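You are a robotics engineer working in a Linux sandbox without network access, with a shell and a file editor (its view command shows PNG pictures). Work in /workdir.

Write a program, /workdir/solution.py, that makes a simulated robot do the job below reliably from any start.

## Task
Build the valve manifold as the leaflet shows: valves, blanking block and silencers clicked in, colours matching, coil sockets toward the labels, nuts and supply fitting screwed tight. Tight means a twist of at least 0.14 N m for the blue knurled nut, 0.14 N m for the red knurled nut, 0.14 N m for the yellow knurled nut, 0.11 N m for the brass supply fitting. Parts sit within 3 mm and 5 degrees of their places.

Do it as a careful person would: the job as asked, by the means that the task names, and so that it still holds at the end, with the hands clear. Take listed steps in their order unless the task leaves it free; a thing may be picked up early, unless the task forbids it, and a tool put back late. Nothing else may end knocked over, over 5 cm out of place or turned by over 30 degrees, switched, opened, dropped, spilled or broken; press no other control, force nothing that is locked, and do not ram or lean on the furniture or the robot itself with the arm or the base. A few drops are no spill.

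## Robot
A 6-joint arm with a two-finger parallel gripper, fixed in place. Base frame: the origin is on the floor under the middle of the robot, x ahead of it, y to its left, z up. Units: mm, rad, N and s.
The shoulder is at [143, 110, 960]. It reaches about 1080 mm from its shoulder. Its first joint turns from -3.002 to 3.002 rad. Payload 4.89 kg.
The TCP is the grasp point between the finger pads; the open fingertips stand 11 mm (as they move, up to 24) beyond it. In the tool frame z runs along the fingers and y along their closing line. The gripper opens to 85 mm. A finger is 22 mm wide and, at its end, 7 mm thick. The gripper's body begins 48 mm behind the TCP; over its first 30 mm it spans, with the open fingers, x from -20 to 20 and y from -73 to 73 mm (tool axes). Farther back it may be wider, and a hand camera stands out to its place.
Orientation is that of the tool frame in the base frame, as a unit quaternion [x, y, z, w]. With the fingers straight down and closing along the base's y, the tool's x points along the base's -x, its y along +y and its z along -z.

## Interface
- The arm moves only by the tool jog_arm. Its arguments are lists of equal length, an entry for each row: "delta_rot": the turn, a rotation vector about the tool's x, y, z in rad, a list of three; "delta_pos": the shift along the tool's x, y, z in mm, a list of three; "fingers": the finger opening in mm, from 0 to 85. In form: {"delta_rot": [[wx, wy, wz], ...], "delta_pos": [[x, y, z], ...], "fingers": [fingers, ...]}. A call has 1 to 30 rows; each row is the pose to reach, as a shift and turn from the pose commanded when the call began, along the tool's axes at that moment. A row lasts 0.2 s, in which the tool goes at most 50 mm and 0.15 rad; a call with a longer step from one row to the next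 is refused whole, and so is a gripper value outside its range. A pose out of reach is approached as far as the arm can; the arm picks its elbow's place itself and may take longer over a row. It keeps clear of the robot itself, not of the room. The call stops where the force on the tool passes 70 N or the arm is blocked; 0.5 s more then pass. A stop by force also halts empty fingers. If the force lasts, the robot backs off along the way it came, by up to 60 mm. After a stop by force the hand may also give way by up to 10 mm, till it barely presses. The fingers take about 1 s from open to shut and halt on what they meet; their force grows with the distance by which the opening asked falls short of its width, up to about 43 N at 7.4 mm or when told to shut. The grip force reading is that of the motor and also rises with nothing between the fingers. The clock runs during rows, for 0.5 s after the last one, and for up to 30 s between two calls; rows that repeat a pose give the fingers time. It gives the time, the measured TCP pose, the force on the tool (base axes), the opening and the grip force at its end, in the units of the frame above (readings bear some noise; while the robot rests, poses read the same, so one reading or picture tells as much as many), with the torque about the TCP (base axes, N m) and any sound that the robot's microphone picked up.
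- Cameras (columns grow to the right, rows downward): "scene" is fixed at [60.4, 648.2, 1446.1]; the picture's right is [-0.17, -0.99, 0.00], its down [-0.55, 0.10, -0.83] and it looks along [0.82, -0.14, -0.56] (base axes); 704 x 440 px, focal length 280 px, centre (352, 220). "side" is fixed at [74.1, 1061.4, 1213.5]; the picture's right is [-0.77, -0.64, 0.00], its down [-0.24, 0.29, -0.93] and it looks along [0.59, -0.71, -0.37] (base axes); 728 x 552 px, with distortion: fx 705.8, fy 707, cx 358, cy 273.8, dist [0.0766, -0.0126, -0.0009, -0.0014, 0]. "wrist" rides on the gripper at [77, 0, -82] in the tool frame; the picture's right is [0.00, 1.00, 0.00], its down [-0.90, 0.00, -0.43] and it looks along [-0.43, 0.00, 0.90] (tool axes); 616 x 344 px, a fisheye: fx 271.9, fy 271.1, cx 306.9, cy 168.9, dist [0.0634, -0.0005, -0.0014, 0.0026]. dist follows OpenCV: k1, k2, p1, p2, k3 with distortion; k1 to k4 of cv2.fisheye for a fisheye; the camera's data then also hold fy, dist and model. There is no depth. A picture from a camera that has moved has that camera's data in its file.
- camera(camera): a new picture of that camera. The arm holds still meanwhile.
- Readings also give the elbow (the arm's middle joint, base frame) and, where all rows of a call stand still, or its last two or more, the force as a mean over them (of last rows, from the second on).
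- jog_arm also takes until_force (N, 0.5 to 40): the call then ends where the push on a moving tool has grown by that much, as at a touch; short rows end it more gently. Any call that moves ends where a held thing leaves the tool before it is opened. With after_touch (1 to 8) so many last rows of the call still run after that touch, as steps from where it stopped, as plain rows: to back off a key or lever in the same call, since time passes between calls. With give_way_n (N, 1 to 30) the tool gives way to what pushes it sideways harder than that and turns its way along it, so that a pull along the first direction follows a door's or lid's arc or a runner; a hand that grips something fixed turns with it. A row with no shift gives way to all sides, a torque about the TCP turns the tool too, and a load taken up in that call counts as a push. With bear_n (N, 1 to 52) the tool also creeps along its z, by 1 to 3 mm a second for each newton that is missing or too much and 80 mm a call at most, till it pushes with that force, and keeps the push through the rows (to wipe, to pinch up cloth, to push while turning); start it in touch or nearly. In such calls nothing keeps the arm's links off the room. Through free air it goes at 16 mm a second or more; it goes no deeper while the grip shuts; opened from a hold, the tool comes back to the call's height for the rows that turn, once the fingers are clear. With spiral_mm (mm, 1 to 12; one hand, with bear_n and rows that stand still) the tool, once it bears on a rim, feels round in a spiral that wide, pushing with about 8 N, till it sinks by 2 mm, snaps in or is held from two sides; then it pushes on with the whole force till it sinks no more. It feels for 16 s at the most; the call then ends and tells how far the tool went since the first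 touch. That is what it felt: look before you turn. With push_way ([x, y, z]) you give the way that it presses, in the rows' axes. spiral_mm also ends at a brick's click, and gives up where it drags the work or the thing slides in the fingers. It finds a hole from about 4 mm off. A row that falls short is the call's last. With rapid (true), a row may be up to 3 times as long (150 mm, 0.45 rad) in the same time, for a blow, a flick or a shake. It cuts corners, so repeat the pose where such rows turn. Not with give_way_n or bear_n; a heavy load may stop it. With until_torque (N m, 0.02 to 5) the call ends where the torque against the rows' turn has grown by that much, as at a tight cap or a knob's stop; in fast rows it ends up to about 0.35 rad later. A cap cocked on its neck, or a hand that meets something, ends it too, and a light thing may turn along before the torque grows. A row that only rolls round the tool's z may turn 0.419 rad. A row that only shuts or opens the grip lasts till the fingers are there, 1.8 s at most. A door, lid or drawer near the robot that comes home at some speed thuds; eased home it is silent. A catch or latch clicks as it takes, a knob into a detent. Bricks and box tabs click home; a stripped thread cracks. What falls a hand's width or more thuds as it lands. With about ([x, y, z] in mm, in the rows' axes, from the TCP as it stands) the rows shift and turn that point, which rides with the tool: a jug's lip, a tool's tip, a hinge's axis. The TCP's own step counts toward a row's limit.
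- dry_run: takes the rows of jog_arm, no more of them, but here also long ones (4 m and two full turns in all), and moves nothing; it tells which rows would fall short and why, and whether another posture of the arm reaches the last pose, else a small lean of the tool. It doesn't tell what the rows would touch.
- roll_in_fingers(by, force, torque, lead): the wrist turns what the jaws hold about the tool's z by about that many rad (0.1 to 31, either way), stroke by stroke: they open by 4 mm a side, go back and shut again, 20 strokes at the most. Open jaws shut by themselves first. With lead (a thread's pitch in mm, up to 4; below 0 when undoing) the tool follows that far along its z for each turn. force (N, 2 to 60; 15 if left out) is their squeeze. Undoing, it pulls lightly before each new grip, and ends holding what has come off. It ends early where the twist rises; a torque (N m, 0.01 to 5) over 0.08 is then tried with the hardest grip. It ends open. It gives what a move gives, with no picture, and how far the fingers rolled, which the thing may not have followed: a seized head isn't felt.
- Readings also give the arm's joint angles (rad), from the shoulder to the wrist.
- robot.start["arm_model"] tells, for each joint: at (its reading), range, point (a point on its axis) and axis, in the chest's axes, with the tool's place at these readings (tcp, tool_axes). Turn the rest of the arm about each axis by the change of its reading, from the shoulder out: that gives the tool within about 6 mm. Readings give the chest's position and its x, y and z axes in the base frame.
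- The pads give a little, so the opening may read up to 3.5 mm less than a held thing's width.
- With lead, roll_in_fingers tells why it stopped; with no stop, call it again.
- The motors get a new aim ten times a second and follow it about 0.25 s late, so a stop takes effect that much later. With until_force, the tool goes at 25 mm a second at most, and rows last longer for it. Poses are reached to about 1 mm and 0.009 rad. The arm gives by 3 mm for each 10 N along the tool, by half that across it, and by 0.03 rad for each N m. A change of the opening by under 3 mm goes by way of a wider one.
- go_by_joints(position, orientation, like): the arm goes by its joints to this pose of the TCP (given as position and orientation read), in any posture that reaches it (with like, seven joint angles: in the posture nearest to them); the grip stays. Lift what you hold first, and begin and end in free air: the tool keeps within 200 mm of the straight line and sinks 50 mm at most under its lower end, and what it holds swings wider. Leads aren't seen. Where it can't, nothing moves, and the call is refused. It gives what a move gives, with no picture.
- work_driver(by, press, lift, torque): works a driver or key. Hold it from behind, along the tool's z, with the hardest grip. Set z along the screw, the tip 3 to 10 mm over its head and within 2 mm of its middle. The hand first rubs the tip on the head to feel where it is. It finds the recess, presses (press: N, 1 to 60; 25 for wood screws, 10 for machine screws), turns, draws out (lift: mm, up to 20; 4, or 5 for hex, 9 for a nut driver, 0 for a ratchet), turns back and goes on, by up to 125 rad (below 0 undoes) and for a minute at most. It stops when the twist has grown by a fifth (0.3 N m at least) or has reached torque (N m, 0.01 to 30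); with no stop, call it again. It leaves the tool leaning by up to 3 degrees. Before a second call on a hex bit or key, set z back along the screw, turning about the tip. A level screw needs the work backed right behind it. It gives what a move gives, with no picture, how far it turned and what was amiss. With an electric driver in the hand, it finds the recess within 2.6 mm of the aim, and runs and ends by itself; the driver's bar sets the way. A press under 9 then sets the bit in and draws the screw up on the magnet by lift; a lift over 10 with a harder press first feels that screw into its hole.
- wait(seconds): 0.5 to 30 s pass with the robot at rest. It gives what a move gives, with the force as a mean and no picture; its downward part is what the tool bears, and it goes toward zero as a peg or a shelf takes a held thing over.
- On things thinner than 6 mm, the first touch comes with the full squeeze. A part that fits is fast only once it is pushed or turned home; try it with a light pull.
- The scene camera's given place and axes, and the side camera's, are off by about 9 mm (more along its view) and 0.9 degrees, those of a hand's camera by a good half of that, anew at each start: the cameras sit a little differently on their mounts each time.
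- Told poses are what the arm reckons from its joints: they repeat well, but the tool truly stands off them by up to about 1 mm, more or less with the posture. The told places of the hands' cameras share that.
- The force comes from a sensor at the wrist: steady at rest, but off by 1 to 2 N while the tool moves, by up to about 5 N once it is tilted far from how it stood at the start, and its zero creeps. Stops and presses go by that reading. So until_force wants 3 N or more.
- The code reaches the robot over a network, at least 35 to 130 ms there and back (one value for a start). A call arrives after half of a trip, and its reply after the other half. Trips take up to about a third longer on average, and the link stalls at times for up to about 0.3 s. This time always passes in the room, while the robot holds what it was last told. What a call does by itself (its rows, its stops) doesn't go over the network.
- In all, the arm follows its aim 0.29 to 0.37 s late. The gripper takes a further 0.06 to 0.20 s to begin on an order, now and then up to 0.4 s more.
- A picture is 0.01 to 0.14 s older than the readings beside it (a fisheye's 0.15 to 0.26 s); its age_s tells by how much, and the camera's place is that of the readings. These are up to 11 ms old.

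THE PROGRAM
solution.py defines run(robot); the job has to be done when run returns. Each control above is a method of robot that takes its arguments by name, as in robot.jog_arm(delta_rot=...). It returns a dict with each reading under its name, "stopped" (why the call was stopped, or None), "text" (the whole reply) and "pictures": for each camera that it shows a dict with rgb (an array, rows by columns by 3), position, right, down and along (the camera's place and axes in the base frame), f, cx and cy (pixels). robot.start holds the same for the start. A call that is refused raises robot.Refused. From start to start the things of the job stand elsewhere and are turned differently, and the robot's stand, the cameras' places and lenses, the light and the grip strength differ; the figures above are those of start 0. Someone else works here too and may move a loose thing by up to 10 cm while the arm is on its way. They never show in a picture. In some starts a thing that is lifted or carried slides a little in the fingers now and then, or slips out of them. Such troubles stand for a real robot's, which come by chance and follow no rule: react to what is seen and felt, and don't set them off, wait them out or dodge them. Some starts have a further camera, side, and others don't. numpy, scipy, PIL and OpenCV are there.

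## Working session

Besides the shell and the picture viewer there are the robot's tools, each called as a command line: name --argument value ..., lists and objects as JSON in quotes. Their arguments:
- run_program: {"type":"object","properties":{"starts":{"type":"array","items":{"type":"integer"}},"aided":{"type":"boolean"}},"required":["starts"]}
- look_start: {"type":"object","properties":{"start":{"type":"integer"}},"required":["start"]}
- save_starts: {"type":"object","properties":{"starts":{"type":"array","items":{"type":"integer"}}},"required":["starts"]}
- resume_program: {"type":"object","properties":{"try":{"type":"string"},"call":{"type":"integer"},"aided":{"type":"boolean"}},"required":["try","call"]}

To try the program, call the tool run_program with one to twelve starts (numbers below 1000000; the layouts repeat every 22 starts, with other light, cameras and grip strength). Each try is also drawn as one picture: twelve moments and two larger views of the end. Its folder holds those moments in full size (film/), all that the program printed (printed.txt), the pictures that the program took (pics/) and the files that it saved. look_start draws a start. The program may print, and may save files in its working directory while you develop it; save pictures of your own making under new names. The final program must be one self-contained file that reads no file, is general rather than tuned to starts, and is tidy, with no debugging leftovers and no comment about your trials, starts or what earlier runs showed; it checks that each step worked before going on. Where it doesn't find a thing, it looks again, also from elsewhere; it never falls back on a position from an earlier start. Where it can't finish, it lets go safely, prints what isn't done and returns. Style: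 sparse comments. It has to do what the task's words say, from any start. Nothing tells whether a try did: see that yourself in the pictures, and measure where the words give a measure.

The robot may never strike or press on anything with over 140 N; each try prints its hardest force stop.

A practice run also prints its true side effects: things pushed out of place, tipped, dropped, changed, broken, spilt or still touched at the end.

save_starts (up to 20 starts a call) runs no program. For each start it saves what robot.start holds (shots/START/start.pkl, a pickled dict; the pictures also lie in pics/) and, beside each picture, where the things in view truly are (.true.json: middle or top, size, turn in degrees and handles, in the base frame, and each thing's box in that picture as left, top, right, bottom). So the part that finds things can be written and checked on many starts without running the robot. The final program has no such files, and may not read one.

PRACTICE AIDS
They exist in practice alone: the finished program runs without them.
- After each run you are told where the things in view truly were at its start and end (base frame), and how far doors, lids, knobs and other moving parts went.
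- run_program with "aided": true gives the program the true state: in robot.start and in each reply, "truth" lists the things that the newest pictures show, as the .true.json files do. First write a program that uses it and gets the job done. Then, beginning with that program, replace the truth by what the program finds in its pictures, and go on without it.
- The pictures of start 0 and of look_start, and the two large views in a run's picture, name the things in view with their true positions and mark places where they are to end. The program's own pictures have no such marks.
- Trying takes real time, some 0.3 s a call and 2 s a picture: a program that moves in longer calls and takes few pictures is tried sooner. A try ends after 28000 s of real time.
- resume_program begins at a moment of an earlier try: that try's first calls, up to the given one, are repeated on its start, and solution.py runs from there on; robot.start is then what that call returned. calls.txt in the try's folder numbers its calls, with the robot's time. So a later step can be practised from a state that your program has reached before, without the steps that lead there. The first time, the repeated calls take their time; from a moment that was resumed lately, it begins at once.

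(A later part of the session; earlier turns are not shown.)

run_program --starts '[6,41,0,13,16,18,4,3]' --aided true

```text
start 6: the program ran to its end; ended at 1639 s after 522 calls; force stops 0; side effects: none; picture: runs/027_start6/film.png
truly, at the start (base frame, mm): black solenoid coil middle [592.0, 3.0, 754.0], turned -37.0 degrees; black solenoid coil middle [733.0, 144.0, 758.0], turned 99.0 degrees; black solenoid coil middle [804.0, 113.0, 757.0], turned -3.0 degrees; blue air valve middle [876.0, 547.0, 772.0], turned -166.0 degrees; blue knurled nut middle [623.0, -70.0, 746.0], turned -162.0 degrees; red air valve middle [811.0, 727.0, 772.0], turned -90.0 degrees; red knurled nut middle [880.0, 254.0, 746.0], turned 1.0 degrees; yellow air valve middle [878.0, 463.0, 772.0], turned 151.0 degrees; yellow knurled nut middle [690.0, 193.0, 746.0], turned 158.0 degrees; grey blanking block middle [658.0, 420.0, 749.0], turned 68.0 degrees; bronze silencer middle [723.0, 7.0, 765.0], turned -12.0 degrees; bronze silencer middle [814.0, -83.0, 765.0], turned 147.0 degrees; brass supply fitting middle [675.0, 363.0, 754.0], turned -163.0 degrees
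truly, at the end (base frame, mm): black solenoid coil middle [802.0, 261.0, 816.0], turned -91.0 degrees; black solenoid coil middle [802.0, 357.0, 816.0], turned -91.0 degrees; black solenoid coil middle [802.0, 309.0, 816.0], turned -91.0 degrees; blue air valve middle [795.0, 357.0, 808.0], turned -91.0 degrees; blue knurled nut middle [807.0, 357.0, 836.0], turned 176.0 degrees; red air valve middle [795.0, 309.0, 808.0], turned -91.0 degrees; red knurled nut middle [807.0, 309.0, 836.0], turned -6.0 degrees; yellow air valve middle [795.0, 261.0, 808.0], turned -91.0 degrees; yellow knurled nut middle [807.0, 261.0, 836.0], turned 139.0 degrees; grey blanking block middle [795.0, 213.0, 785.0], turned -90.0 degrees; bronze silencer middle [815.0, 163.0, 785.0], turned 3.0 degrees; bronze silencer middle [775.0, 163.0, 785.0], turned 164.0 degrees; brass supply fitting middle [795.0, 409.0, 783.0], turned -175.0 degrees; cream coil tray middle [785.0, -7.0, 745.0], turned -89.0 degrees; white fitting block middle [655.0, 45.0, 749.0], turned -90.0 degrees; leaflet middle [1073.0, 268.0, 873.0], turned -100.0 degrees
v31 Trying again: the part slipped out of the fingers.
v74 Trying again: the part slipped out of the fingers.
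v109 The manifold is built.

start 41: the program ran to its end; ended at 1647 s after 475 calls; force stops 0; side effects: none; picture: runs/027_start41/film.png
truly, at the start (base frame, mm): black solenoid coil middle [302.0, -494.0, 754.0], turned -120.0 degrees; black solenoid coil middle [485.0, -210.0, 754.0], turned -74.0 degrees; black solenoid coil middle [301.0, -401.0, 754.0], turned -133.0 degrees; blue air valve middle [857.0, 104.0, 772.0], turned 68.0 degrees; blue knurled nut middle [439.0, -673.0, 746.0], turned -46.0 degrees; red air valve middle [1020.0, -8.0, 772.0], turned -94.0 degrees; red knurled nut middle [770.0, -291.0, 750.0], turned 160.0 degrees; yellow air valve middle [547.0, -177.0, 772.0], turned -145.0 degrees; yellow knurled nut middle [613.0, -215.0, 746.0], turned -65.0 degrees; grey blanking block middle [831.0, -269.0, 749.0], turned -137.0 degrees; bronze silencer middle [579.0, -254.0, 761.0], turned 171.0 degrees; bronze silencer middle [653.0, -190.0, 761.0], turned -158.0 degrees; brass supply fitting middle [399.0, -274.0, 754.0], turned 126.0 degrees; white weighing cup middle [757.0, 460.0, 930.0], turned -45.0 degrees; yellow screw cup middle [672.0, 544.0, 930.0], turned -45.0 degrees
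truly, at the end (base frame, mm): black solenoid coil middle [681.0, -311.0, 816.0], turned -134.0 degrees; black solenoid coil middle [749.0, -244.0, 816.0], turned -136.0 degrees; black solenoid coil middle [715.0, -278.0, 816.0], turned -136.0 degrees; blue air valve middle [744.0, -239.0, 808.0], turned -136.0 degrees; blue knurled nut middle [752.0, -248.0, 836.0], turned -21.0 degrees; red air valve middle [710.0, -273.0, 808.0], turned -136.0 degrees; red knurled nut middle [718.0, -282.0, 836.0], turned -139.0 degrees; yellow air valve middle [676.0, -307.0, 808.0], turned -135.0 degrees; yellow knurled nut middle [685.0, -315.0, 836.0], turned -92.0 degrees; grey blanking block middle [642.0, -341.0, 785.0], turned -135.0 degrees; bronze silencer middle [621.0, -390.0, 785.0], turned 158.0 degrees; bronze silencer middle [593.0, -362.0, 785.0], turned -170.0 degrees; brass supply fitting middle [781.0, -202.0, 783.0], turned 156.0 degrees; cream coil tray middle [485.0, -492.0, 745.0], turned -134.0 degrees; white fitting block middle [426.0, -358.0, 749.0], turned -135.0 degrees; leaflet middle [918.0, -450.0, 873.0], turned -123.0 degrees
v25 Trying again: the part slipped out of the fingers.
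v69 Trying again: the part slipped out of the fingers.
v106 The manifold is built.

start 0: the program ran to its end; ended at 1589 s after 449 calls; force stops 0; side effects: none; picture: runs/027_start0/film.png
truly, at the start (base frame, mm): black solenoid coil middle [534.0, 353.0, 754.0], turned 130.0 degrees; black solenoid coil middle [487.0, 65.0, 754.0], turned 133.0 degrees; black solenoid coil middle [537.0, 246.0, 754.0], turned 55.0 degrees; blue air valve middle [774.0, 331.0, 775.0], turned -49.0 degrees; blue knurled nut middle [557.0, -76.0, 746.0], turned -44.0 degrees; red air valve middle [637.0, 762.0, 772.0], turned -15.0 degrees; red knurled nut middle [889.0, 26.0, 746.0], turned 107.0 degrees; yellow air valve middle [482.0, 528.0, 772.0], turned 135.0 degrees; yellow knurled nut middle [477.0, 348.0, 746.0], turned -41.0 degrees; grey blanking block middle [529.0, 424.0, 749.0], turned 93.0 degrees; bronze silencer middle [609.0, 120.0, 761.0], turned 2.0 degrees; bronze silencer middle [519.0, -123.0, 761.0], turned 69.0 degrees; brass supply fitting middle [571.0, 299.0, 754.0], turned -106.0 degrees; white fitting block middle [555.0, 95.0, 749.0], turned -90.0 degrees; cream coil tray middle [690.0, 45.0, 745.0], turned -90.0 degrees
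truly, at the end (base frame, mm): black solenoid coil middle [702.0, 407.0, 816.0], turned -91.0 degrees; black solenoid coil middle [702.0, 311.0, 816.0], turned -90.0 degrees; black solenoid coil middle [702.0, 359.0, 816.0], turned -91.0 degrees; blue air valve middle [695.0, 407.0, 808.0], turned -91.0 degrees; blue knurled nut middle [707.0, 407.0, 836.0], turned -17.0 degrees; red air valve middle [695.0, 359.0, 808.0], turned -91.0 degrees; red knurled nut middle [707.0, 359.0, 836.0], turned 119.0 degrees; yellow air valve middle [695.0, 311.0, 808.0], turned -91.0 degrees; yellow knurled nut middle [707.0, 311.0, 836.0], turned -64.0 degrees; grey blanking block middle [695.0, 263.0, 785.0], turned -90.0 degrees; bronze silencer middle [715.0, 213.0, 785.0], turned 8.0 degrees; bronze silencer middle [675.0, 213.0, 785.0], turned 99.0 degrees; brass supply fitting middle [695.0, 459.0, 783.0], turned -109.0 degrees; cream coil tray middle [690.0, 45.0, 745.0], turned -90.0 degrees; white fitting block middle [555.0, 95.0, 749.0], turned -90.0 degrees; leaflet middle [956.0, 326.0, 873.0], turned -97.0 degrees
v89 The manifold is built.

start 13: the program ran to its end; ended at 1577 s after 462 calls; force stops 0; side effects: none; picture: runs/027_start13/film.png
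truly, at the start (base frame, mm): black solenoid coil middle [760.0, 218.0, 757.0], turned -118.0 degrees; black solenoid coil middle [882.0, -46.0, 754.0], turned -114.0 degrees; black solenoid coil middle [800.0, 33.0, 754.0], turned -170.0 degrees; blue air valve middle [525.0, 214.0, 772.0], turned -15.0 degrees; blue knurled nut middle [872.0, -197.0, 746.0], turned -90.0 degrees; red air valve middle [581.0, 394.0, 772.0], turned -86.0 degrees; red knurled nut middle [623.0, 73.0, 746.0], turned -141.0 degrees; yellow air valve middle [769.0, 139.0, 774.0], turned 168.0 degrees; yellow knurled nut middle [468.0, 110.0, 746.0], turned -170.0 degrees; grey blanking block middle [788.0, 322.0, 749.0], turned -23.0 degrees; bronze silencer middle [659.0, -211.0, 761.0], turned -171.0 degrees; bronze silencer middle [634.0, -64.0, 765.0], turned -165.0 degrees; brass supply fitting middle [594.0, 126.0, 754.0], turned -6.0 degrees; white fitting block middle [555.0, -5.0, 749.0], turned -90.0 degrees; cream coil tray middle [690.0, -55.0, 745.0], turned -90.0 degrees
truly, at the end (base frame, mm): black solenoid coil middle [702.0, 307.0, 816.0], turned -91.0 degrees; black solenoid coil middle [702.0, 211.0, 816.0], turned -91.0 degrees; black solenoid coil middle [702.0, 259.0, 816.0], turned -91.0 degrees; blue air valve middle [695.0, 307.0, 808.0], turned -91.0 degrees; blue knurled nut middle [707.0, 307.0, 836.0], turned -84.0 degrees; red air valve middle [695.0, 259.0, 808.0], turned -91.0 degrees; red knurled nut middle [707.0, 259.0, 836.0], turned 144.0 degrees; yellow air valve middle [695.0, 211.0, 808.0], turned -91.0 degrees; yellow knurled nut middle [707.0, 211.0, 836.0], turned 172.0 degrees; grey blanking block middle [695.0, 163.0, 785.0],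 turned -90.0 degrees; bronze silencer middle [675.0, 113.0, 785.0], turned -145.0 degrees; bronze silencer middle [715.0, 113.0, 785.0], turned -144.0 degrees; brass supply fitting middle [695.0, 359.0, 783.0], turned 18.0 degrees; cream coil tray middle [690.0, -55.0, 745.0], turned -90.0 degrees; white fitting block middle [555.0, -5.0, 749.0], turned -90.0 degrees; leaflet middle [949.0, 220.0, 873.0], turned -96.0 degrees
v94 The manifold is built.

start 16: the program ran to its end; ended at 1600 s after 445 calls; force stops 0; side effects: none; picture: runs/027_start16/film.png
truly, at the start (base frame, mm): black solenoid coil middle [635.0, -39.0, 754.0], turned 32.0 degrees; black solenoid coil middle [992.0, -199.0, 754.0], turned 116.0 degrees; black solenoid coil middle [880.0, -87.0, 758.0], turned 177.0 degrees; blue air valve middle [653.0, 289.0, 772.0], turned 20.0 degrees; blue knurled nut middle [923.0, 84.0, 746.0], turned 136.0 degrees; red air valve middle [914.0, 230.0, 775.0], turned -28.0 degrees; red knurled nut middle [642.0, 207.0, 746.0], turned -122.0 degrees; yellow air valve middle [634.0, 539.0, 772.0], turned -26.0 degrees; yellow knurled nut middle [720.0, 219.0, 746.0], turned 16.0 degrees; grey blanking block middle [644.0, 416.0, 749.0], turned 162.0 degrees; bronze silencer middle [671.0, 153.0, 761.0], turned 121.0 degrees; bronze silencer middle [729.0, 143.0, 761.0], turned -139.0 degrees; brass supply fitting middle [885.0, -150.0, 758.0], turned 124.0 degrees; white fitting block middle [705.0, -55.0, 749.0], turned -90.0 degrees; cream coil tray middle [851.0, -109.0, 745.0], turned -82.0 degrees
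truly, at the end (base frame, mm): black solenoid coil middle [852.0, 161.0, 816.0], turned -91.0 degrees; black solenoid coil middle [852.0, 209.0, 816.0], turned -90.0 degrees; black solenoid coil middle [852.0, 257.0, 816.0], turned -91.0 degrees; blue air valve middle [845.0, 257.0, 808.0], turned -90.0 degrees; blue knurled nut middle [857.0, 257.0, 836.0], turned 127.0 degrees; red air valve middle [845.0, 209.0, 808.0], turned -90.0 degrees; red knurled nut middle [857.0, 209.0, 836.0], turned -156.0 degrees; yellow air valve middle [845.0, 161.0, 808.0], turned -91.0 degrees; yellow knurled nut middle [857.0, 161.0, 836.0], turned -2.0 degrees; grey blanking block middle [845.0, 113.0, 785.0], turned -90.0 degrees; bronze silencer middle [825.0, 63.0, 785.0], turned 123.0 degrees; bronze silencer middle [865.0, 63.0, 785.0], turned -136.0 degrees; brass supply fitting middle [845.0, 309.0, 783.0], turned -1.0 degrees; cream coil tray middle [851.0, -109.0, 745.0], turned -82.0 degrees; leaflet middle [1073.0, 76.0, 873.0], turned -84.0 degrees; white fitting block middle [705.0, -55.0, 749.0], turned -90.0 degrees
v15 Trying again: the supply fitting is not where it was.
v95 The manifold is built.

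start 18: the program crashed; ended at 355 s after 107 calls; force stops 0; side effects: none; picture: runs/027_start18/film.png
truly, at the start (base frame, mm): black solenoid coil middle [559.0, -48.0, 754.0], turned 168.0 degrees; black solenoid coil middle [377.0, -286.0, 754.0], turned 21.0 degrees; black solenoid coil middle [572.0, -468.0, 754.0], turned -177.0 degrees; blue air valve middle [671.0, 138.0, 772.0], turned -10.0 degrees; blue knurled nut middle [816.0, -151.0, 746.0], turned 66.0 degrees; red air valve middle [1056.0, -79.0, 772.0], turned -119.0 degrees; red knurled nut middle [421.0, -428.0, 746.0], turned -86.0 degrees; yellow air valve middle [630.0, 21.0, 772.0], turned 9.0 degrees; yellow knurled nut middle [349.0, -377.0, 746.0], turned -157.0 degrees; grey blanking block middle [780.0, 230.0, 749.0], turned -117.0 degrees; bronze silencer middle [450.0, -99.0, 761.0], turned 2.0 degrees; bronze silencer middle [506.0, -356.0, 765.0], turned 29.0 degrees; brass supply fitting middle [730.0, -214.0, 751.0], turned 70.0 degrees; white fitting block middle [460.0, -184.0, 749.0], turned -135.0 degrees; cream coil tray middle [535.0, -309.0, 745.0], turned -129.0 degrees
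truly, at the end (base frame, mm): black solenoid coil middle [559.0, -48.0, 754.0], turned 168.0 degrees; black solenoid coil middle [377.0, -286.0, 754.0], turned 21.0 degrees; black solenoid coil middle [572.0, -468.0, 754.0], turned -177.0 degrees; blue air valve middle [779.0, -62.0, 808.0], turned -135.0 degrees; blue knurled nut middle [816.0, -151.0, 746.0], turned 66.0 degrees; red air valve middle [1056.0, -79.0, 772.0], turned -119.0 degrees; red knurled nut middle [421.0, -428.0, 746.0], turned -86.0 degrees; yellow air valve middle [630.0, 21.0, 772.0], turned 9.0 degrees; yellow knurled nut middle [349.0, -377.0, 746.0], turned -157.0 degrees; grey blanking block middle [780.0, 230.0, 749.0], turned -117.0 degrees; bronze silencer middle [450.0, -99.0, 761.0], turned 2.0 degrees; bronze silencer middle [506.0, -356.0, 765.0], turned 29.0 degrees; brass supply fitting middle [816.0, -25.0, 783.0], turned 49.0 degrees; leaflet middle [895.0, -294.0, 873.0], turned -127.0 degrees; black valve tray middle [894.0, 117.0, 745.0], turned -135.0 degrees
v27 Trying again: no way to take hold of the red valve.
v29 Trying again: no way to take hold of the red valve.
v31 Trying again: no way to take hold of the red valve.
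dev abort

start 4: the program ran to its end; ended at 1423 s after 424 calls; force stops 0; side effects: none; picture: runs/027_start4/film.png
truly, at the start (base frame, mm): black solenoid coil middle [963.0, 244.0, 754.0], turned -20.0 degrees; black solenoid coil middle [722.0, 144.0, 754.0], turned -143.0 degrees; black solenoid coil middle [781.0, -67.0, 758.0], turned -37.0 degrees; blue air valve middle [651.0, 250.0, 772.0], turned -41.0 degrees; blue knurled nut middle [652.0, 112.0, 746.0], turned -160.0 degrees; red air valve middle [743.0, 360.0, 772.0], turned 21.0 degrees; red knurled nut middle [613.0, -48.0, 746.0], turned 113.0 degrees; yellow air valve middle [648.0, 478.0, 772.0], turned -98.0 degrees; yellow knurled nut middle [750.0, 268.0, 746.0], turned 89.0 degrees; grey blanking block middle [673.0, 374.0, 749.0], turned -142.0 degrees; bronze silencer middle [1003.0, -65.0, 761.0], turned 62.0 degrees; bronze silencer middle [958.0, -85.0, 761.0], turned 128.0 degrees; brass supply fitting middle [636.0, 58.0, 754.0], turned 3.0 degrees; white fitting block middle [705.0, -5.0, 749.0], turned -90.0 degrees
truly, at the end (base frame, mm): black solenoid coil middle [852.0, 307.0, 816.0], turned -90.0 degrees; black solenoid coil middle [852.0, 259.0, 816.0], turned -91.0 degrees; black solenoid coil middle [852.0, 211.0, 816.0], turned -91.0 degrees; blue air valve middle [845.0, 307.0, 808.0], turned -90.0 degrees; blue knurled nut middle [857.0, 307.0, 836.0], turned -164.0 degrees; red air valve middle [845.0, 259.0, 808.0], turned -91.0 degrees; red knurled nut middle [857.0, 259.0, 836.0], turned 107.0 degrees; yellow air valve middle [845.0, 211.0, 808.0], turned -90.0 degrees; yellow knurled nut middle [857.0, 211.0, 836.0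], turned 51.0 degrees; grey blanking block middle [845.0, 163.0, 785.0], turned -90.0 degrees; bronze silencer middle [825.0, 113.0, 785.0], turned 73.0 degrees; bronze silencer middle [865.0, 113.0, 785.0], turned 144.0 degrees; brass supply fitting middle [845.0, 359.0, 783.0], turned 30.0 degrees; white fitting block middle [705.0, -5.0, 749.0], turned -90.0 degrees; cream coil tray middle [827.0, -80.0, 745.0], turned -95.0 degrees; leaflet middle [1098.0, 225.0, 873.0], turned -89.0 degrees
v85 The manifold is built.

start 3: the program crashed; ended at 3438 s after 439 calls; force stops 0; side effects: none; picture: runs/027_start3/film.png
truly, at the start (base frame, mm): black solenoid coil middle [503.0, 264.0, 754.0], turned 58.0 degrees; black solenoid coil middle [506.0, -127.0, 754.0], turned 118.0 degrees; black solenoid coil middle [487.0, -60.0, 754.0], turned 97.0 degrees; blue air valve middle [521.0, 401.0, 772.0], turned -128.0 degrees; blue knurled nut middle [775.0, -147.0, 746.0], turned -156.0 degrees; red air valve middle [624.0, 564.0, 776.0], turned -129.0 degrees; red knurled nut middle [717.0, -147.0, 746.0], turned -21.0 degrees; yellow air valve middle [771.0, 260.0, 775.0], turned -132.0 degrees; yellow knurled nut middle [572.0, 235.0, 746.0], turned 127.0 degrees; grey blanking block middle [783.0, 361.0, 749.0], turned 22.0 degrees; bronze silencer middle [471.0, 112.0, 761.0], turned -38.0 degrees; bronze silencer middle [504.0, 210.0, 761.0], turned -74.0 degrees; brass supply fitting middle [571.0, -99.0, 754.0], turned -7.0 degrees; black valve tray middle [669.0, 598.0, 745.0], turned -82.0 degrees
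truly, at the end (base frame, mm): black solenoid coil middle [702.0, 358.0, 816.0], turned -95.0 degrees; black solenoid coil middle [702.0, 309.0, 816.0], turned -90.0 degrees; black solenoid coil middle [702.0, 261.0, 816.0], turned -90.0 degrees; blue air valve middle [695.0, 357.0, 808.0], turned -90.0 degrees; blue knurled nut middle [706.0, 357.0, 836.0], turned -87.0 degrees; red air valve middle [695.0, 309.0, 808.0], turned -90.0 degrees; red knurled nut middle [717.0, -147.0, 746.0], turned -21.0 degrees; yellow air valve middle [695.0, 261.0, 808.0], turned -90.0 degrees; yellow knurled nut middle [572.0, 235.0, 746.0], turned 127.0 degrees; grey blanking block middle [695.0, 213.0, 785.0], turned -90.0 degrees; bronze silencer middle [675.0, 163.0, 785.0], turned -29.0 degrees; bronze silencer middle [715.0, 163.0, 785.0], turned -90.0 degrees; brass supply fitting middle [695.0, 409.0, 783.0], turned 50.0 degrees; black valve tray middle [669.0, 598.0, 745.0], turned -82.0 degrees; leaflet middle [959.0, 201.0, 873.0], turned -85.0 degrees; white fitting block middle [555.0, 45.0, 749.0], turned -90.0 degrees
v70 Trying again: the part slipped out of the fingers.
v77 Trying again: the blue nut is not home.
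v80 Trying again: the blue nut is not home.
v83 Trying again: the blue nut is not home.
dev abort
```

```bash
cd /workdir; tail -62 runs/027_start3/log.txt | cut -c1-170; tail -8 runs/027_start18/log.txt | cut -c1-170
```

```text
   guide coil for the yellow valve 1 [-1.23  0.64  0.64]
[v69 t694] blue nut: [ 774.5 -147.5  746. ] yaw 0.0 tilt 0.0 TRUE-est [ 0.5  0.5 -0. ] yaw -156.0 tilt 0 cpu 1.0
   fit ('tilt 0', ([-0.,  0., 27.]), 22.0, 36.0, ([707., 356., 830.]), 'tilt 0', []) cpu 1.2
   hover 0.42 0.6
   took [ 774.3 -147.6  746. ] yaw 0.0 tilt 0.0 TRUE-est [ 0.7  0.6 -0. ] yaw -156.0 tilt 0 21.6
Trying again: the part slipped out of the fingers.
[v74 t733] blue nut: [ 774.1 -194.   746. ] yaw 0.0 tilt 0.0 TRUE-est [-0.1  1.  -0. ] yaw 134.0 tilt 180 cpu 2.0
   fit ('tilt 0', ([-0.,  0., 27.]), 22.0, 36.0, ([707., 356., 830.]), 'tilt 0', []) cpu 1.0
   hover 0.32 0.3
   took [ 774.1 -194.2  746. ] yaw 0.0 tilt 0.0 TRUE-est [-0.1  1.2 -0. ] yaw 134.0 tilt 180 21.1
   held TRUE-est [-0.6  1.2  0.6] yaw 179.0 tilt 180
   deck [-0.37 -0.13  0.  ] 0.69
   press 5 [-0.2  0.  -6.9] [] False
   roll 18.326 None [707.4 356.6 857.6] None
   roll 15.708 None [707.7 356.5 856.3] None
   roll 15.708 None [706.6 355.2 857.1] None
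   roll 15.708 None [706.9 356.3 856.6] None
   roll 15.708 None [707.5 355.3 856.6] None
   roll 15.708 None [706.9 356.9 855.5] None
   roll 15.708 None [707.  355.6 856.4] None
   roll 15.708 None [707.5 355.8 856.8] None
   roll 15.708 None [706.7 355.8 857.5] None
   roll 15.708 None [707.1 355.8 857.7] None
   roll 15.708 None [707.5 355.8 857.7] None
   roll 15.708 None [706.6 355.8 857.2] None
   roll 15.708 None [707.5 356.2 857. ] None
   roll 15.708 None [707.4 356.3 857.5] None
Trying again: the blue nut is not home.
   guide blue nut 2 [-0.07  0.38  0.57]
[v79 t1684] blue nut: [707.  356.4 835.9] yaw -90.0 tilt 0.0 TRUE-est [-0.   0.6  0.1] yaw 30.0 tilt 180 cpu 0.4
   roll 16.581 None [706.8 356.4 856.6] None
   roll 15.708 None [707.9 355.9 856.6] None
   roll 0.0 it has come off its thread and is still held [707.  357.2 856.5] pop
   roll 18.85 None [706.8 356.4 856.7] snap
   roll 15.708 None [707.  356.  856.9] None
   roll 15.708 None [707.  356.1 856.7] None
   roll 15.708 None [706.4 355.5 857. ] None
   roll 15.708 None [706.5 354.7 856.4] None
   roll 9.425 it has come off its thread and is still held [707.3 355.2 856.5] pop
   roll 18.85 None [706.4 355.6 857.2] snap
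   roll 15.708 None [707.  356.1 856.6] None
   roll 15.708 None [707.7 355.8 856.4] None
   roll 15.708 None [707.1 356.1 856.4] None
   roll 15.708 None [707.2 356.  857.4] None
Trying again: the blue nut is not home.
   guide blue nut 2 [0.91 0.36 0.51]
[v82 t2541] blue nut: [707.  356.4 836.9] yaw -90.0 tilt 0.0 TRUE-est [-0.   0.6 -0.9] yaw 155.0 tilt 180 cpu 0.4
   roll 16.581 None [707.8 356.  859.6] None
   roll 15.708 None [707.1 356.2 856.9] None
   roll 15.708 None [707.1 356.5 856.2] None
   roll 15.708 None [706.7 355.9 857.2] None
   roll 15.708 None [707.5 356.4 856.4] None
   roll 15.708 None [706.6 356.  857.3] None
   roll 15.708 None [706.9 356.6 857.5] None
   roll 15.708 None [707.1 356.1 857.8] None
   roll 15.708 None [707.  355.7 857.3] None
   roll 9.425 it has come off its thread and is still held [706.5 356.7 857.8] pop
   roll 18.85 None [706.9 356.5 857.6] snap
   roll 15.708 None [707.  356.3 857. ] None
   roll 15.708 None [706.5 355.4 856.8] None
   roll 15.708 None [706.  355.8 856.8] None
Trying again: the blue nut is not home.
   fit None cpu 0.8
Trying again: no way to take hold of the red valve.
[v29 t345] red valve: [1056.6  -78.   753. ] yaw -118.1 tilt 0.0 TRUE-est [-0.6 -1.  -0. ] yaw -119.0 tilt 0 cpu 1.5
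   fit None cpu 0.0
Trying again: no way to take hold of the red valve.
[v31 t355] red valve: [1056.3  -78.1  753. ] yaw -117.9 tilt 0.0 TRUE-est [-0.3 -0.9  0. ] yaw -119.0 tilt 0 cpu 1.6
   fit None cpu 0.0
Trying again: no way to take hold of the red valve.
```

```bash
cd /workdir && ls && cat build.sh && cat src/a_shapes.py src/b_arm.py
```

```text
__pycache__
build.sh
dev
exp
mont.py
pics
resume.sh
runs
shots
solution.py
src
start0
sv.py
tt.py
v
#!/bin/sh
# ./build.sh [spy]
cd /workdir
cat src/[a-z]_*.py > solution.py
[ "$1" = spy ] && cat dev/spy.py >> solution.py
python3 -m py_compile solution.py && wc -l solution.py
"""Builds the valve manifold: supply fitting, valves, blanking block, silencers, coils, nuts.

Things are found by fitting solid models to the hand camera's pictures. Poses are 4 x 4
matrices in mm. A part's frame has its origin under its foot, z up and -y toward the labels.
"""
import collections
import contextlib
import functools
import itertools

import cv2
import numpy as np
from numpy.lib.stride_tricks import sliding_window_view
from scipy.ndimage import binary_dilation
from scipy.optimize import least_squares
from scipy.spatial.transform import Rotation

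TABLE = 740.0
UP = np.array([0.0, 0.0, 1.0])


class Failed(Exception):
    """A step that did not work."""


class Missing(Failed):
    """A thing that is nowhere to be seen."""


# ---------------------------------------------------------------- geometry

def frame(at=(0, 0, 0), turn=(0, 0, 0)):
    T = np.eye(4)
    T[:3, :3] = Rotation.from_rotvec(turn).as_matrix()
    T[:3, 3] = at
    return T


def turned(x=0.0, y=0.0, z=0.0):
    return frame(turn=np.radians([x, y, z]))


def shifted(T, by):
    T = T.copy()
    T[..., :3, 3] += by
    return T


def turn_of(T):
    return shifted(T, -T[:3, 3])


def inverse(T):
    return np.linalg.inv(T)


def carry(T, points):
    return points @ np.swapaxes(T[..., :3, :3], -1, -2) + (T[..., None, :3, 3] if T.ndim > 2 else T[:3, 3])


def norm(v):
    return np.linalg.norm(v, axis=-1)


def unit(v):
    return v / (norm(v)[..., None] + 1e-12)


def angle(a, b):
    return np.degrees(np.arccos(np.clip((unit(a) * unit(b)).sum(-1), -1, 1)))


def turn_between(A, B):
    return Rotation.from_matrix(A[:3, :3].T @ B[:3, :3]).as_rotvec()


HAND_DOWN = turned(y=180)


# ---------------------------------------------------------------- solid models

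(GREEN, RED, YELLOW, BLUE, CYAN, BRONZE, BRASS, BLACK, GREY, WHITE, CREAM, METAL, SLATE, PAPER,
 MIXED) = range(15)


def box(width, length, z0, z1, paint, x=0.0, y=0.0):
    return False, (x, y, (z0 + z1) / 2), (width / 2, length / 2, (z1 - z0) / 2), paint


def rod(radius, z0, z1, paint, x=0.0, y=0.0):
    return True, (x, y, (z0 + z1) / 2), (radius, radius, (z1 - z0) / 2), paint


class Shape:
    """A union of boxes and upright cylinders, the main one first. Very thin ones are marks and holes."""

    def __init__(self, solids, spacing=3.0):
        self.solids = [(r, np.array(c, float), np.array(h, float), p) for r, c, h, p in solids]
        self.bodies = [s for s in self.solids if s[2].min() > 0.2]
        self.low = np.min([c - h for _, c, h, _ in self.bodies], 0)
        self.high = np.max([c + h for _, c, h, _ in self.bodies], 0)
        self.middle = self.bodies[0][1]
        self.round = all(is_round for is_round, *_ in self.bodies)
        self.paints = sorted({s[3] for s in self.solids})
        self.spacing = spacing
        lines = [line for s in self.solids for line in self._edges(*s[:3])]
        self.edge, self.tangent = (np.vstack(v) for v in zip(*lines))
        self.radius = norm(self.edge - self.middle).max() + spacing / 2

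    def _line(self, a, b):
        n = int(max(1, round(norm(b - a) / self.spacing)))
        return a + np.outer((np.arange(n) + 0.5) / n, b - a), np.tile(unit(b - a), (n, 1))

    def _edges(self, is_round, c, h):
        sides = [(-1, 1) if v > 0.2 else (0,) for v in h]
        if is_round:
            a = np.linspace(0, 2 * np.pi, int(max(12, 8 * h[0] / self.spacing)), endpoint=False)
            ring = np.c_[np.cos(a), np.sin(a), 0 * a]
            for s in sides[2]:
                yield c + ring * h + s * h * UP, np.cross(UP, ring)
            return
        for k in np.flatnonzero(h > 0.2):
            for s in itertools.product(*[(0,) if i == k else sides[i] for i in range(3)]):
                along = h * np.eye(3)[k]
                yield self._line(c + s * h - along, c + s * h + along)

    def outline(self, eye):
        """The edge points seen from an eye in the shape's frame, and their directions."""
        lines = [(self.edge, self.tangent)]
        for is_round, c, h, _ in self.bodies:
            d = eye - c
            if is_round and np.hypot(d[0], d[1]) > h[0]:
                for side in (-1, 1):
                    a = np.arctan2(d[1], d[0]) + side * np.arccos(h[0] / np.hypot(d[0], d[1]))
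                    p = c + h * [np.cos(a), np.sin(a), 0]
                    lines.append(self._line(p - h * UP, p + h * UP))
        points, tangents = (np.vstack(v) for v in zip(*lines))
        seen = ~self.hides(points, eye)
        return points[seen], tangents[seen]

    @staticmethod
    def _entry(is_round, c, h, origin, ray):
        o = origin - c
        ray = np.where(abs(ray) < 1e-7, 1e-7, ray)
        spans = [((-h[k] - o[..., k]) / ray[..., k], (h[k] - o[..., k]) / ray[..., k])
                 for k in ((2,) if is_round else (0, 1, 2))]
        near, far = 0.0, np.inf
        for a, b in spans:
            near, far = np.maximum(near, np.minimum(a, b)), np.minimum(far, np.maximum(a, b))
        if is_round:
            a = ray[..., 0] ** 2 + ray[..., 1] ** 2
            b = o[..., 0] * ray[..., 0] + o[..., 1] * ray[..., 1]
            root = np.sqrt(np.maximum(b * b - a * (o[..., 0] ** 2 + o[..., 1] ** 2 - h[0] ** 2), 0))
            near, far = np.maximum(near, (-b - root) / a), np.minimum(far, (-b + root) / a)
        return np.where(far > near, near, np.inf)

    def cast(self, origin, ray):
        """The distance to the shape along each ray, and the paint met (-1 for none)."""
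        depth, paints = np.inf, -1
        for is_round, c, h, paint in self.solids:
            t = self._entry(is_round, c, h, origin, ray)
            paints = np.where(t < depth, paint, paints)
            depth = np.minimum(depth, t)
        return depth, paints

    def hides(self, points, eye):
        hidden = np.zeros(points.shape[:-1], bool)
        for is_round, c, h, _ in self.bodies:
            hidden |= self._entry(is_round, c, h - 0.15, points, eye - points) < 1
        return hidden

    def distance(self, points):
        least = np.inf
        for is_round, c, h, _ in self.bodies:
            q = abs(points - c)
            if is_round:
                q = np.stack([np.hypot(q[..., 0], q[..., 1]) - h[0], q[..., 2] - h[2]], -1)
            else:
                q = q - h
            least = np.minimum(least, norm(np.maximum(q, 0)) + np.minimum(q.max(-1), 0))
        return least


def tray(width, length, paint):
    rims = [box(3, length, 0, 10, paint, x=s * (width - 3) / 2) for s in (-1, 1)]
    rims += [box(width, 3, 0, 10, paint, y=s * (length - 3) / 2) for s in (-1, 1)]
    return Shape([box(width - 6, length - 6, 0, 4, paint)] + rims, 10)


DECK = 36.0
STATION = {BLUE: -72.0, RED: -24.0, YELLOW: 24.0, GREY: 72.0}
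SUPPLY = (-124.0, 0.0)
EXHAUSTS = ((122.0, 20.0), (122.0, -20.0))
STEM_Y = 12.0
DECK_MARKS = ([box(23, 62, DECK, DECK + 0.1, paint, x) for paint, x in STATION.items()]
              + [rod(6.2, DECK, DECK + 0.1, METAL, *SUPPLY)]
              + [rod(4.2, DECK, DECK + 0.1, METAL, *hole) for hole in EXHAUSTS])
MANIFOLD_TOP = Shape([box(290, 72, DECK - 0.5, DECK, METAL)] + DECK_MARKS, 4)
MANIFOLD = Shape([box(290, 72, 6, DECK, METAL), box(320, 100, 0, 6, METAL)] + DECK_MARKS
                 + [box(27, 16, 10, 22, MIXED, x, -43) for x in STATION.values()]
                 + [box(170, 0.1, 6, DECK, MIXED, y=-36.1)]
                 + [rod(r, DECK, DECK + 6, MIXED, x, y)
                    for x in STATION.values() for r, y in ((5, -20), (3, 20))], 8)


def valve(paint):
    return Shape([box(24, 64, 0, 26, paint), box(24, 4.5, 26, 32, paint, y=29.75),
                  rod(4.8, 26, 52, METAL, y=STEM_Y), rod(3.6, 52, 64, METAL, y=STEM_Y),
                  rod(3.5, 26, 26.3, WHITE, y=-24), box(17, 0.1, 7, 19, WHITE, y=-32.05)])


def nut(paint):
    return Shape([rod(11, 0, 12, paint), rod(4.3, -0.1, 0, paint), rod(4.3, 12, 12.1, paint)], 2)


BLANK = Shape([box(24, 64, 0, 18, GREY), box(20, 8, 18, 18.1, WHITE, y=-20)])
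COIL = Shape([box(24, 30, 0, 28, BLACK), box(18, 10, 11, 25, WHITE, y=-20),
              rod(5.5, -0.1, 0, BLACK), rod(5.5, 28, 28.1, BLACK)], 2.5)
SILENCER = Shape([rod(7.5, 17, 40.5, BRONZE), rod(6.4, 40.5, 42, BRONZE), rod(7.9, 12, 17, BLACK),
                  rod(3.5, 0, 12, BLACK)], 2)
FITTING = Shape([rod(11, 8, 24, BRASS), rod(4.5, 0, 8, BRASS), rod(7, 24, 29, CYAN),
                 rod(3.7, 29, 29.1, BLACK)], 2)
LEAFLET = Shape([box(420, 3, 0, 297, PAPER)], 10)
LEAFLET_LEAN = 28
LEAFLET_PROP = Shape([box(420, 135, 0, 100, MIXED, y=127.5), box(420, 75, 0, 200, MIXED, y=157.5)], 100)
BENCH = Shape([box(1150, 700, -30, 0, GREEN, y=90)], 100)
KEEP_OUT = Shape([box(600, 1400, -30, 350, MIXED, x=-880), box(2000, 400, -30, 900, MIXED, y=650)], 500)


# ---------------------------------------------------------------- the arm

CAMERA_AT = np.array([77.0, 0.0, -82.0])
# How far the grip is shut beyond a part's width. A harder grip would shoot a slipping part away.
SQUEEZE = 3.5


def fingertip(opening):
    """How far the fingertips stand beyond the TCP."""
    return 24 - 13 * (max(opening - 12, 0) / 73) ** 2.3


def grid(xs, ys, zs, radius):
    return [(x, y, z, radius) for x in xs for y in ys for z in zs]


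def chain(a, b, radius, gap):
    n = int(np.ceil(norm(np.subtract(b, a)) / gap)) + 1
    return [(*p, radius) for p in np.linspace(a, b, n)]


@functools.lru_cache(maxsize=None)
def hand_balls(opening):
    """The hand as balls (x, y, z, radius) in the tool frame."""
    y, z = opening / 2, fingertip(opening)
    half = grid(np.linspace(-11, 11, 7), (y, y + 3.5, y + 7), (z,), 0)
    half += grid((-7.5, -2.5, 2.5, 7.5), (y + 3.5,), z - np.array([3.5, 8, 13, 19, 25, 32]), 3.5)
    half += grid((-7, 0, 7), (y + 10,), z - np.array([9, 15, 22, 30]), 4)
    half += grid((-6, 6), (y + 10, y + 18, y + 26), (z - 45,), 9)
    for x in (-5, 5):
        half += chain((x, y + 26, z - 45), (x, 58, z - 92), 11, 12)
    for x in (-11, 11):
        half += chain((x, y + 6, z - 48), (x, 14, -60), 9, 12)
    balls = half + [(x, -y, z, r) for x, y, z, r in half]
    balls += grid((-10, 10), (-24, -8, 8, 24), (-58, -74, -90), 11)
    balls += chain((0, 0, -120), (0, 0, -200), 42, 20)
    balls += grid((-42,), (-6, 6), (-90, -108), 17)
    balls += grid((78, 88), (-6, 6), (-93, -105), 14) + chain((45, 0, -124), (75, 0, -112), 10, 12)
    balls = np.array(balls)
    balls[balls[:, 2] < -55, 3] += 3
    return balls


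def hand_outline(opening):
    """What of the hand its camera sees, as a shape in the tool frame."""
    y, z = opening / 2, fingertip(opening)
    solids = [box(42, 80, -100, -47, BLACK)]
    for s in (-1, 1):
        solids += [box(23, 8, z - 38, z + 0.5, BLACK, y=s * (y + 3.7)),
                   box(23, 9, z - 38, z - 3, BLACK, y=s * (y + 11)),
                   box(30, 36, z - 60, z - 33, BLACK, y=s * (y + 18)),
                   box(40, 62, z - 100, z - 47, BLACK, y=s * (y / 2 + 35))]
    return Shape(solids, 30)


class Kinematics:
    """The arm's inverse kinematics in its elbow-up posture, from its given model."""

    def __init__(self, start):
        model = start['arm_model']
        point = np.array(model['point']) + start['chest position']
        axis = np.array(model['axis'])
        self.base = point[0]
        self.upper = norm(np.cross(point[3] - point[1], axis[1]))
        self.fore = norm(np.cross(point[4] - point[3], axis[1]))
        wrist = point[5] + axis[5] * ((point[6] - point[5]) @ axis[5])
        self.aside = (wrist - self.base) @ axis[1]
        self.link = norm(np.cross(wrist - point[4], axis[1]))
        self.tool = norm(np.array(model['tcp']) + start['chest position'] - wrist)
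        self.limits = np.array(model['range'])

    def posture(self, at, along):
        """For tool places and directions: ease of reach, the tool's x at zero roll, links as balls."""
        wrist = at - self.tool * along
        d = wrist - self.base
        swing = np.arctan2(d[:, 1], d[:, 0]) - np.arcsin(np.minimum(self.aside / norm(d[:, :2]), 1))
        out = np.c_[np.cos(swing), np.sin(swing), 0 * swing]
        across = np.cross(UP, out)
        zero = np.cross(across, along)
        knuckle = wrist + self.link * unit(zero)
        r, z = ((knuckle - self.base) * out).sum(1), (knuckle - self.base)[:, 2]
        span = np.hypot(r, z)
        bend = np.arccos(np.clip((span ** 2 - self.upper ** 2 - self.fore ** 2)
                                 / (2 * self.upper * self.fore), -1, 1))
        lean = np.arctan2(r, z) - np.arctan2(self.fore * np.sin(bend), self.upper + self.fore * np.cos(bend))
        ease = np.min([bend - 0.25, 2.6 - bend, norm(zero) - 0.45, self.limits[0, 1] - 0.05 - abs(swing),
                       1.15 - np.arcsin(np.clip(abs(unit(zero)[:, 2]), 0, 1))], 0)
        elbow = self.base + self.upper * (out * np.sin(lean)[:, None] + UP * np.cos(lean)[:, None])
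        end = knuckle - self.aside * across
        centres = [wrist, wrist - 25 * unit(zero), (wrist + knuckle) / 2, knuckle, (knuckle + end) / 2]
        centres += [end + (elbow - end) * t for t in np.linspace(0, 1, 7)]
        return ease, unit(zero), np.stack(centres, 1)

    def check(self, poses):
        """For tool poses: ease of reach (below zero: out of reach), the last joint's roll, the links."""
        ease, zero, links = self.posture(poses[:, :3, 3], poses[:, :3, 2])
        roll = np.arctan2(-(zero * poses[:, :3, 1]).sum(1), (zero * poses[:, :3, 0]).sum(1))
        return np.minimum(ease, self.limits[6, 1] - 0.06 - abs(roll)), roll, links

    def between(self, A, B, t):
        a, b = A[:3, 3] - self.base, B[:3, 3] - self.base
        ends = np.array([[norm(v[:2]), np.arctan2(v[1], v[0]), v[2]] for v in (a, b)])
        r, w, z = (ends[0] + np.outer(t, ends[1] - ends[0])).T
        at = self.base + np.c_[r * np.cos(w), r * np.sin(w), z]
        along = unit(A[:3, 2] + np.outer(t, B[:3, 2] - A[:3, 2]))
        rolls = self.check(np.array([A, B]))[1]
        roll = (rolls[0] + t * (rolls[1] - rolls[0]))[:, None]
        zero = self.posture(at, along)[1]
        x = zero * np.cos(roll) + np.cross(along, zero) * np.sin(roll)
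        poses = np.tile(np.eye(4), (len(t), 1, 1))
        poses[:, :3] = np.stack([x, np.cross(along, x), along, at], -1)
        return poses

    def arc(self, A, B, step):
        """The poses of a move round the base that keeps the last joint in its range."""
        t = np.linspace(0, 1, 100)
        poses = self.between(A, B, t)
        turns = Rotation.from_matrix(poses[:, :3, :3])
        rows = np.r_[0, np.cumsum(np.maximum(norm(np.diff(poses[:, :3, 3], axis=0)) / step,
                                             (turns[:-1].inv() * turns[1:]).magnitude() / min(step / 200, 0.13)))]
        return self.between(A, B, np.interp(np.linspace(0, rows[-1], int(rows[-1]) + 2)[1:], rows, t))


def line(A, B, step=45.0, turn=0.13):
    """The poses of a straight move, without the first."""
    w = turn_between(A, B)
    n = int(max(1, np.ceil(norm(B[:3, 3] - A[:3, 3]) / step), np.ceil(norm(w) / turn)))
    return [shifted(A @ frame(turn=w * t), (B[:3, 3] - A[:3, 3]) * t) for t in np.arange(1, n + 1) / n]


class Arm:
    """The robot's controls, in the frame in which the hand camera's places are told."""

    def __init__(self, robot):
        self.robot = robot
        self.kinematics = Kinematics(robot.start)
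        self.reading = robot.start
        self.opening = float(min(85, robot.start['grip_width']))
        self.offsets = []
        self.offset = np.zeros(3)
        self.sounds = ''
        self.holds = 0

    @property
    def pose(self):
        turn = Rotation.from_quat(self.reading['orientation']).as_rotvec()
        return frame(np.array(self.reading['position']) + self.offset, turn)

    @property
    def width(self):
        return self.reading['grip_width']

    def call(self, control, **arguments):
        """Uses one of the robot's controls. Returns why it stopped, if it did."""
        try:
            self.reading = getattr(self.robot, control)(**arguments)
        except self.robot.Refused as refusal:
            raise Failed(f'{control} was refused: {refusal}') from refusal
        self.sounds += f' {self.reading.get("heard") or ""}'
        stopped = self.reading['stopped']
        if self.holds and (self.width < self.holds - SQUEEZE / 2 or 'left the tool' in (stopped or '')):
            self.holds = 0
            raise Failed('the part slipped out of the fingers')
        return stopped

    def jog(self, poses, openings=None, origin=None, **options):
        """One call along the poses."""
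        origin = self.pose if origin is None else origin
        if openings is None:
            openings = [self.opening] * len(poses)
        self.opening = openings[-1]
        rows = [inverse(origin) @ T for T in poses]
        return self.call('jog_arm', delta_rot=[turn_between(origin, T).tolist() for T in poses],
                         delta_pos=[row[:3, 3].tolist() for row in rows],
                         fingers=[float(opening) for opening in openings], **options)

    def follow(self, poses, openings=None):
        """Goes along any number of poses and comes to rest."""
        poses = list(poses) + [poses[-1]] * 2
        openings = list(openings or [self.opening])
        openings += openings[-1:] * (len(poses) - len(openings))
        origin = self.pose
        while poses:
            n = 1
            while n < min(30, len(poses)) and norm(turn_between(origin, poses[n])) < 2.9:
                n += 1
            stopped = self.jog(poses[:n], openings[:n], origin)
            if stopped:
                raise Failed('a move stopped: ' + stopped)
            origin, poses, openings = poses[n - 1], poses[n:], openings[n:]

    def move(self, T, step=20.0):
        self.follow(line(self.pose, T, step))

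    def align(self, T):
        for _ in range(3):
            if norm(self.pose[:3, 3] - T[:3, 3]) + 30 * norm(turn_between(self.pose, T)) > 0.5:
                self.move(T)

    def feel(self, T, force, step):
        """A straight move that ends at a touch. Tells whether it touched."""
        step = max(step, norm(T[:3, 3] - self.pose[:3, 3]) / 29)
        return bool(self.jog(line(self.pose, T, step), until_force=force))

    def grip(self, *openings):
        self.jog([self.pose] * len(openings), list(openings))

    def picture(self):
        picture = self.robot.camera(camera='wrist')['pictures']['wrist']
        told = np.array(self.reading['position']) + self.pose[:3, :3] @ CAMERA_AT
        self.offsets.append(picture['position'] - told)
        self.offset = np.mean(self.offsets[-6:], 0)
        return picture
```

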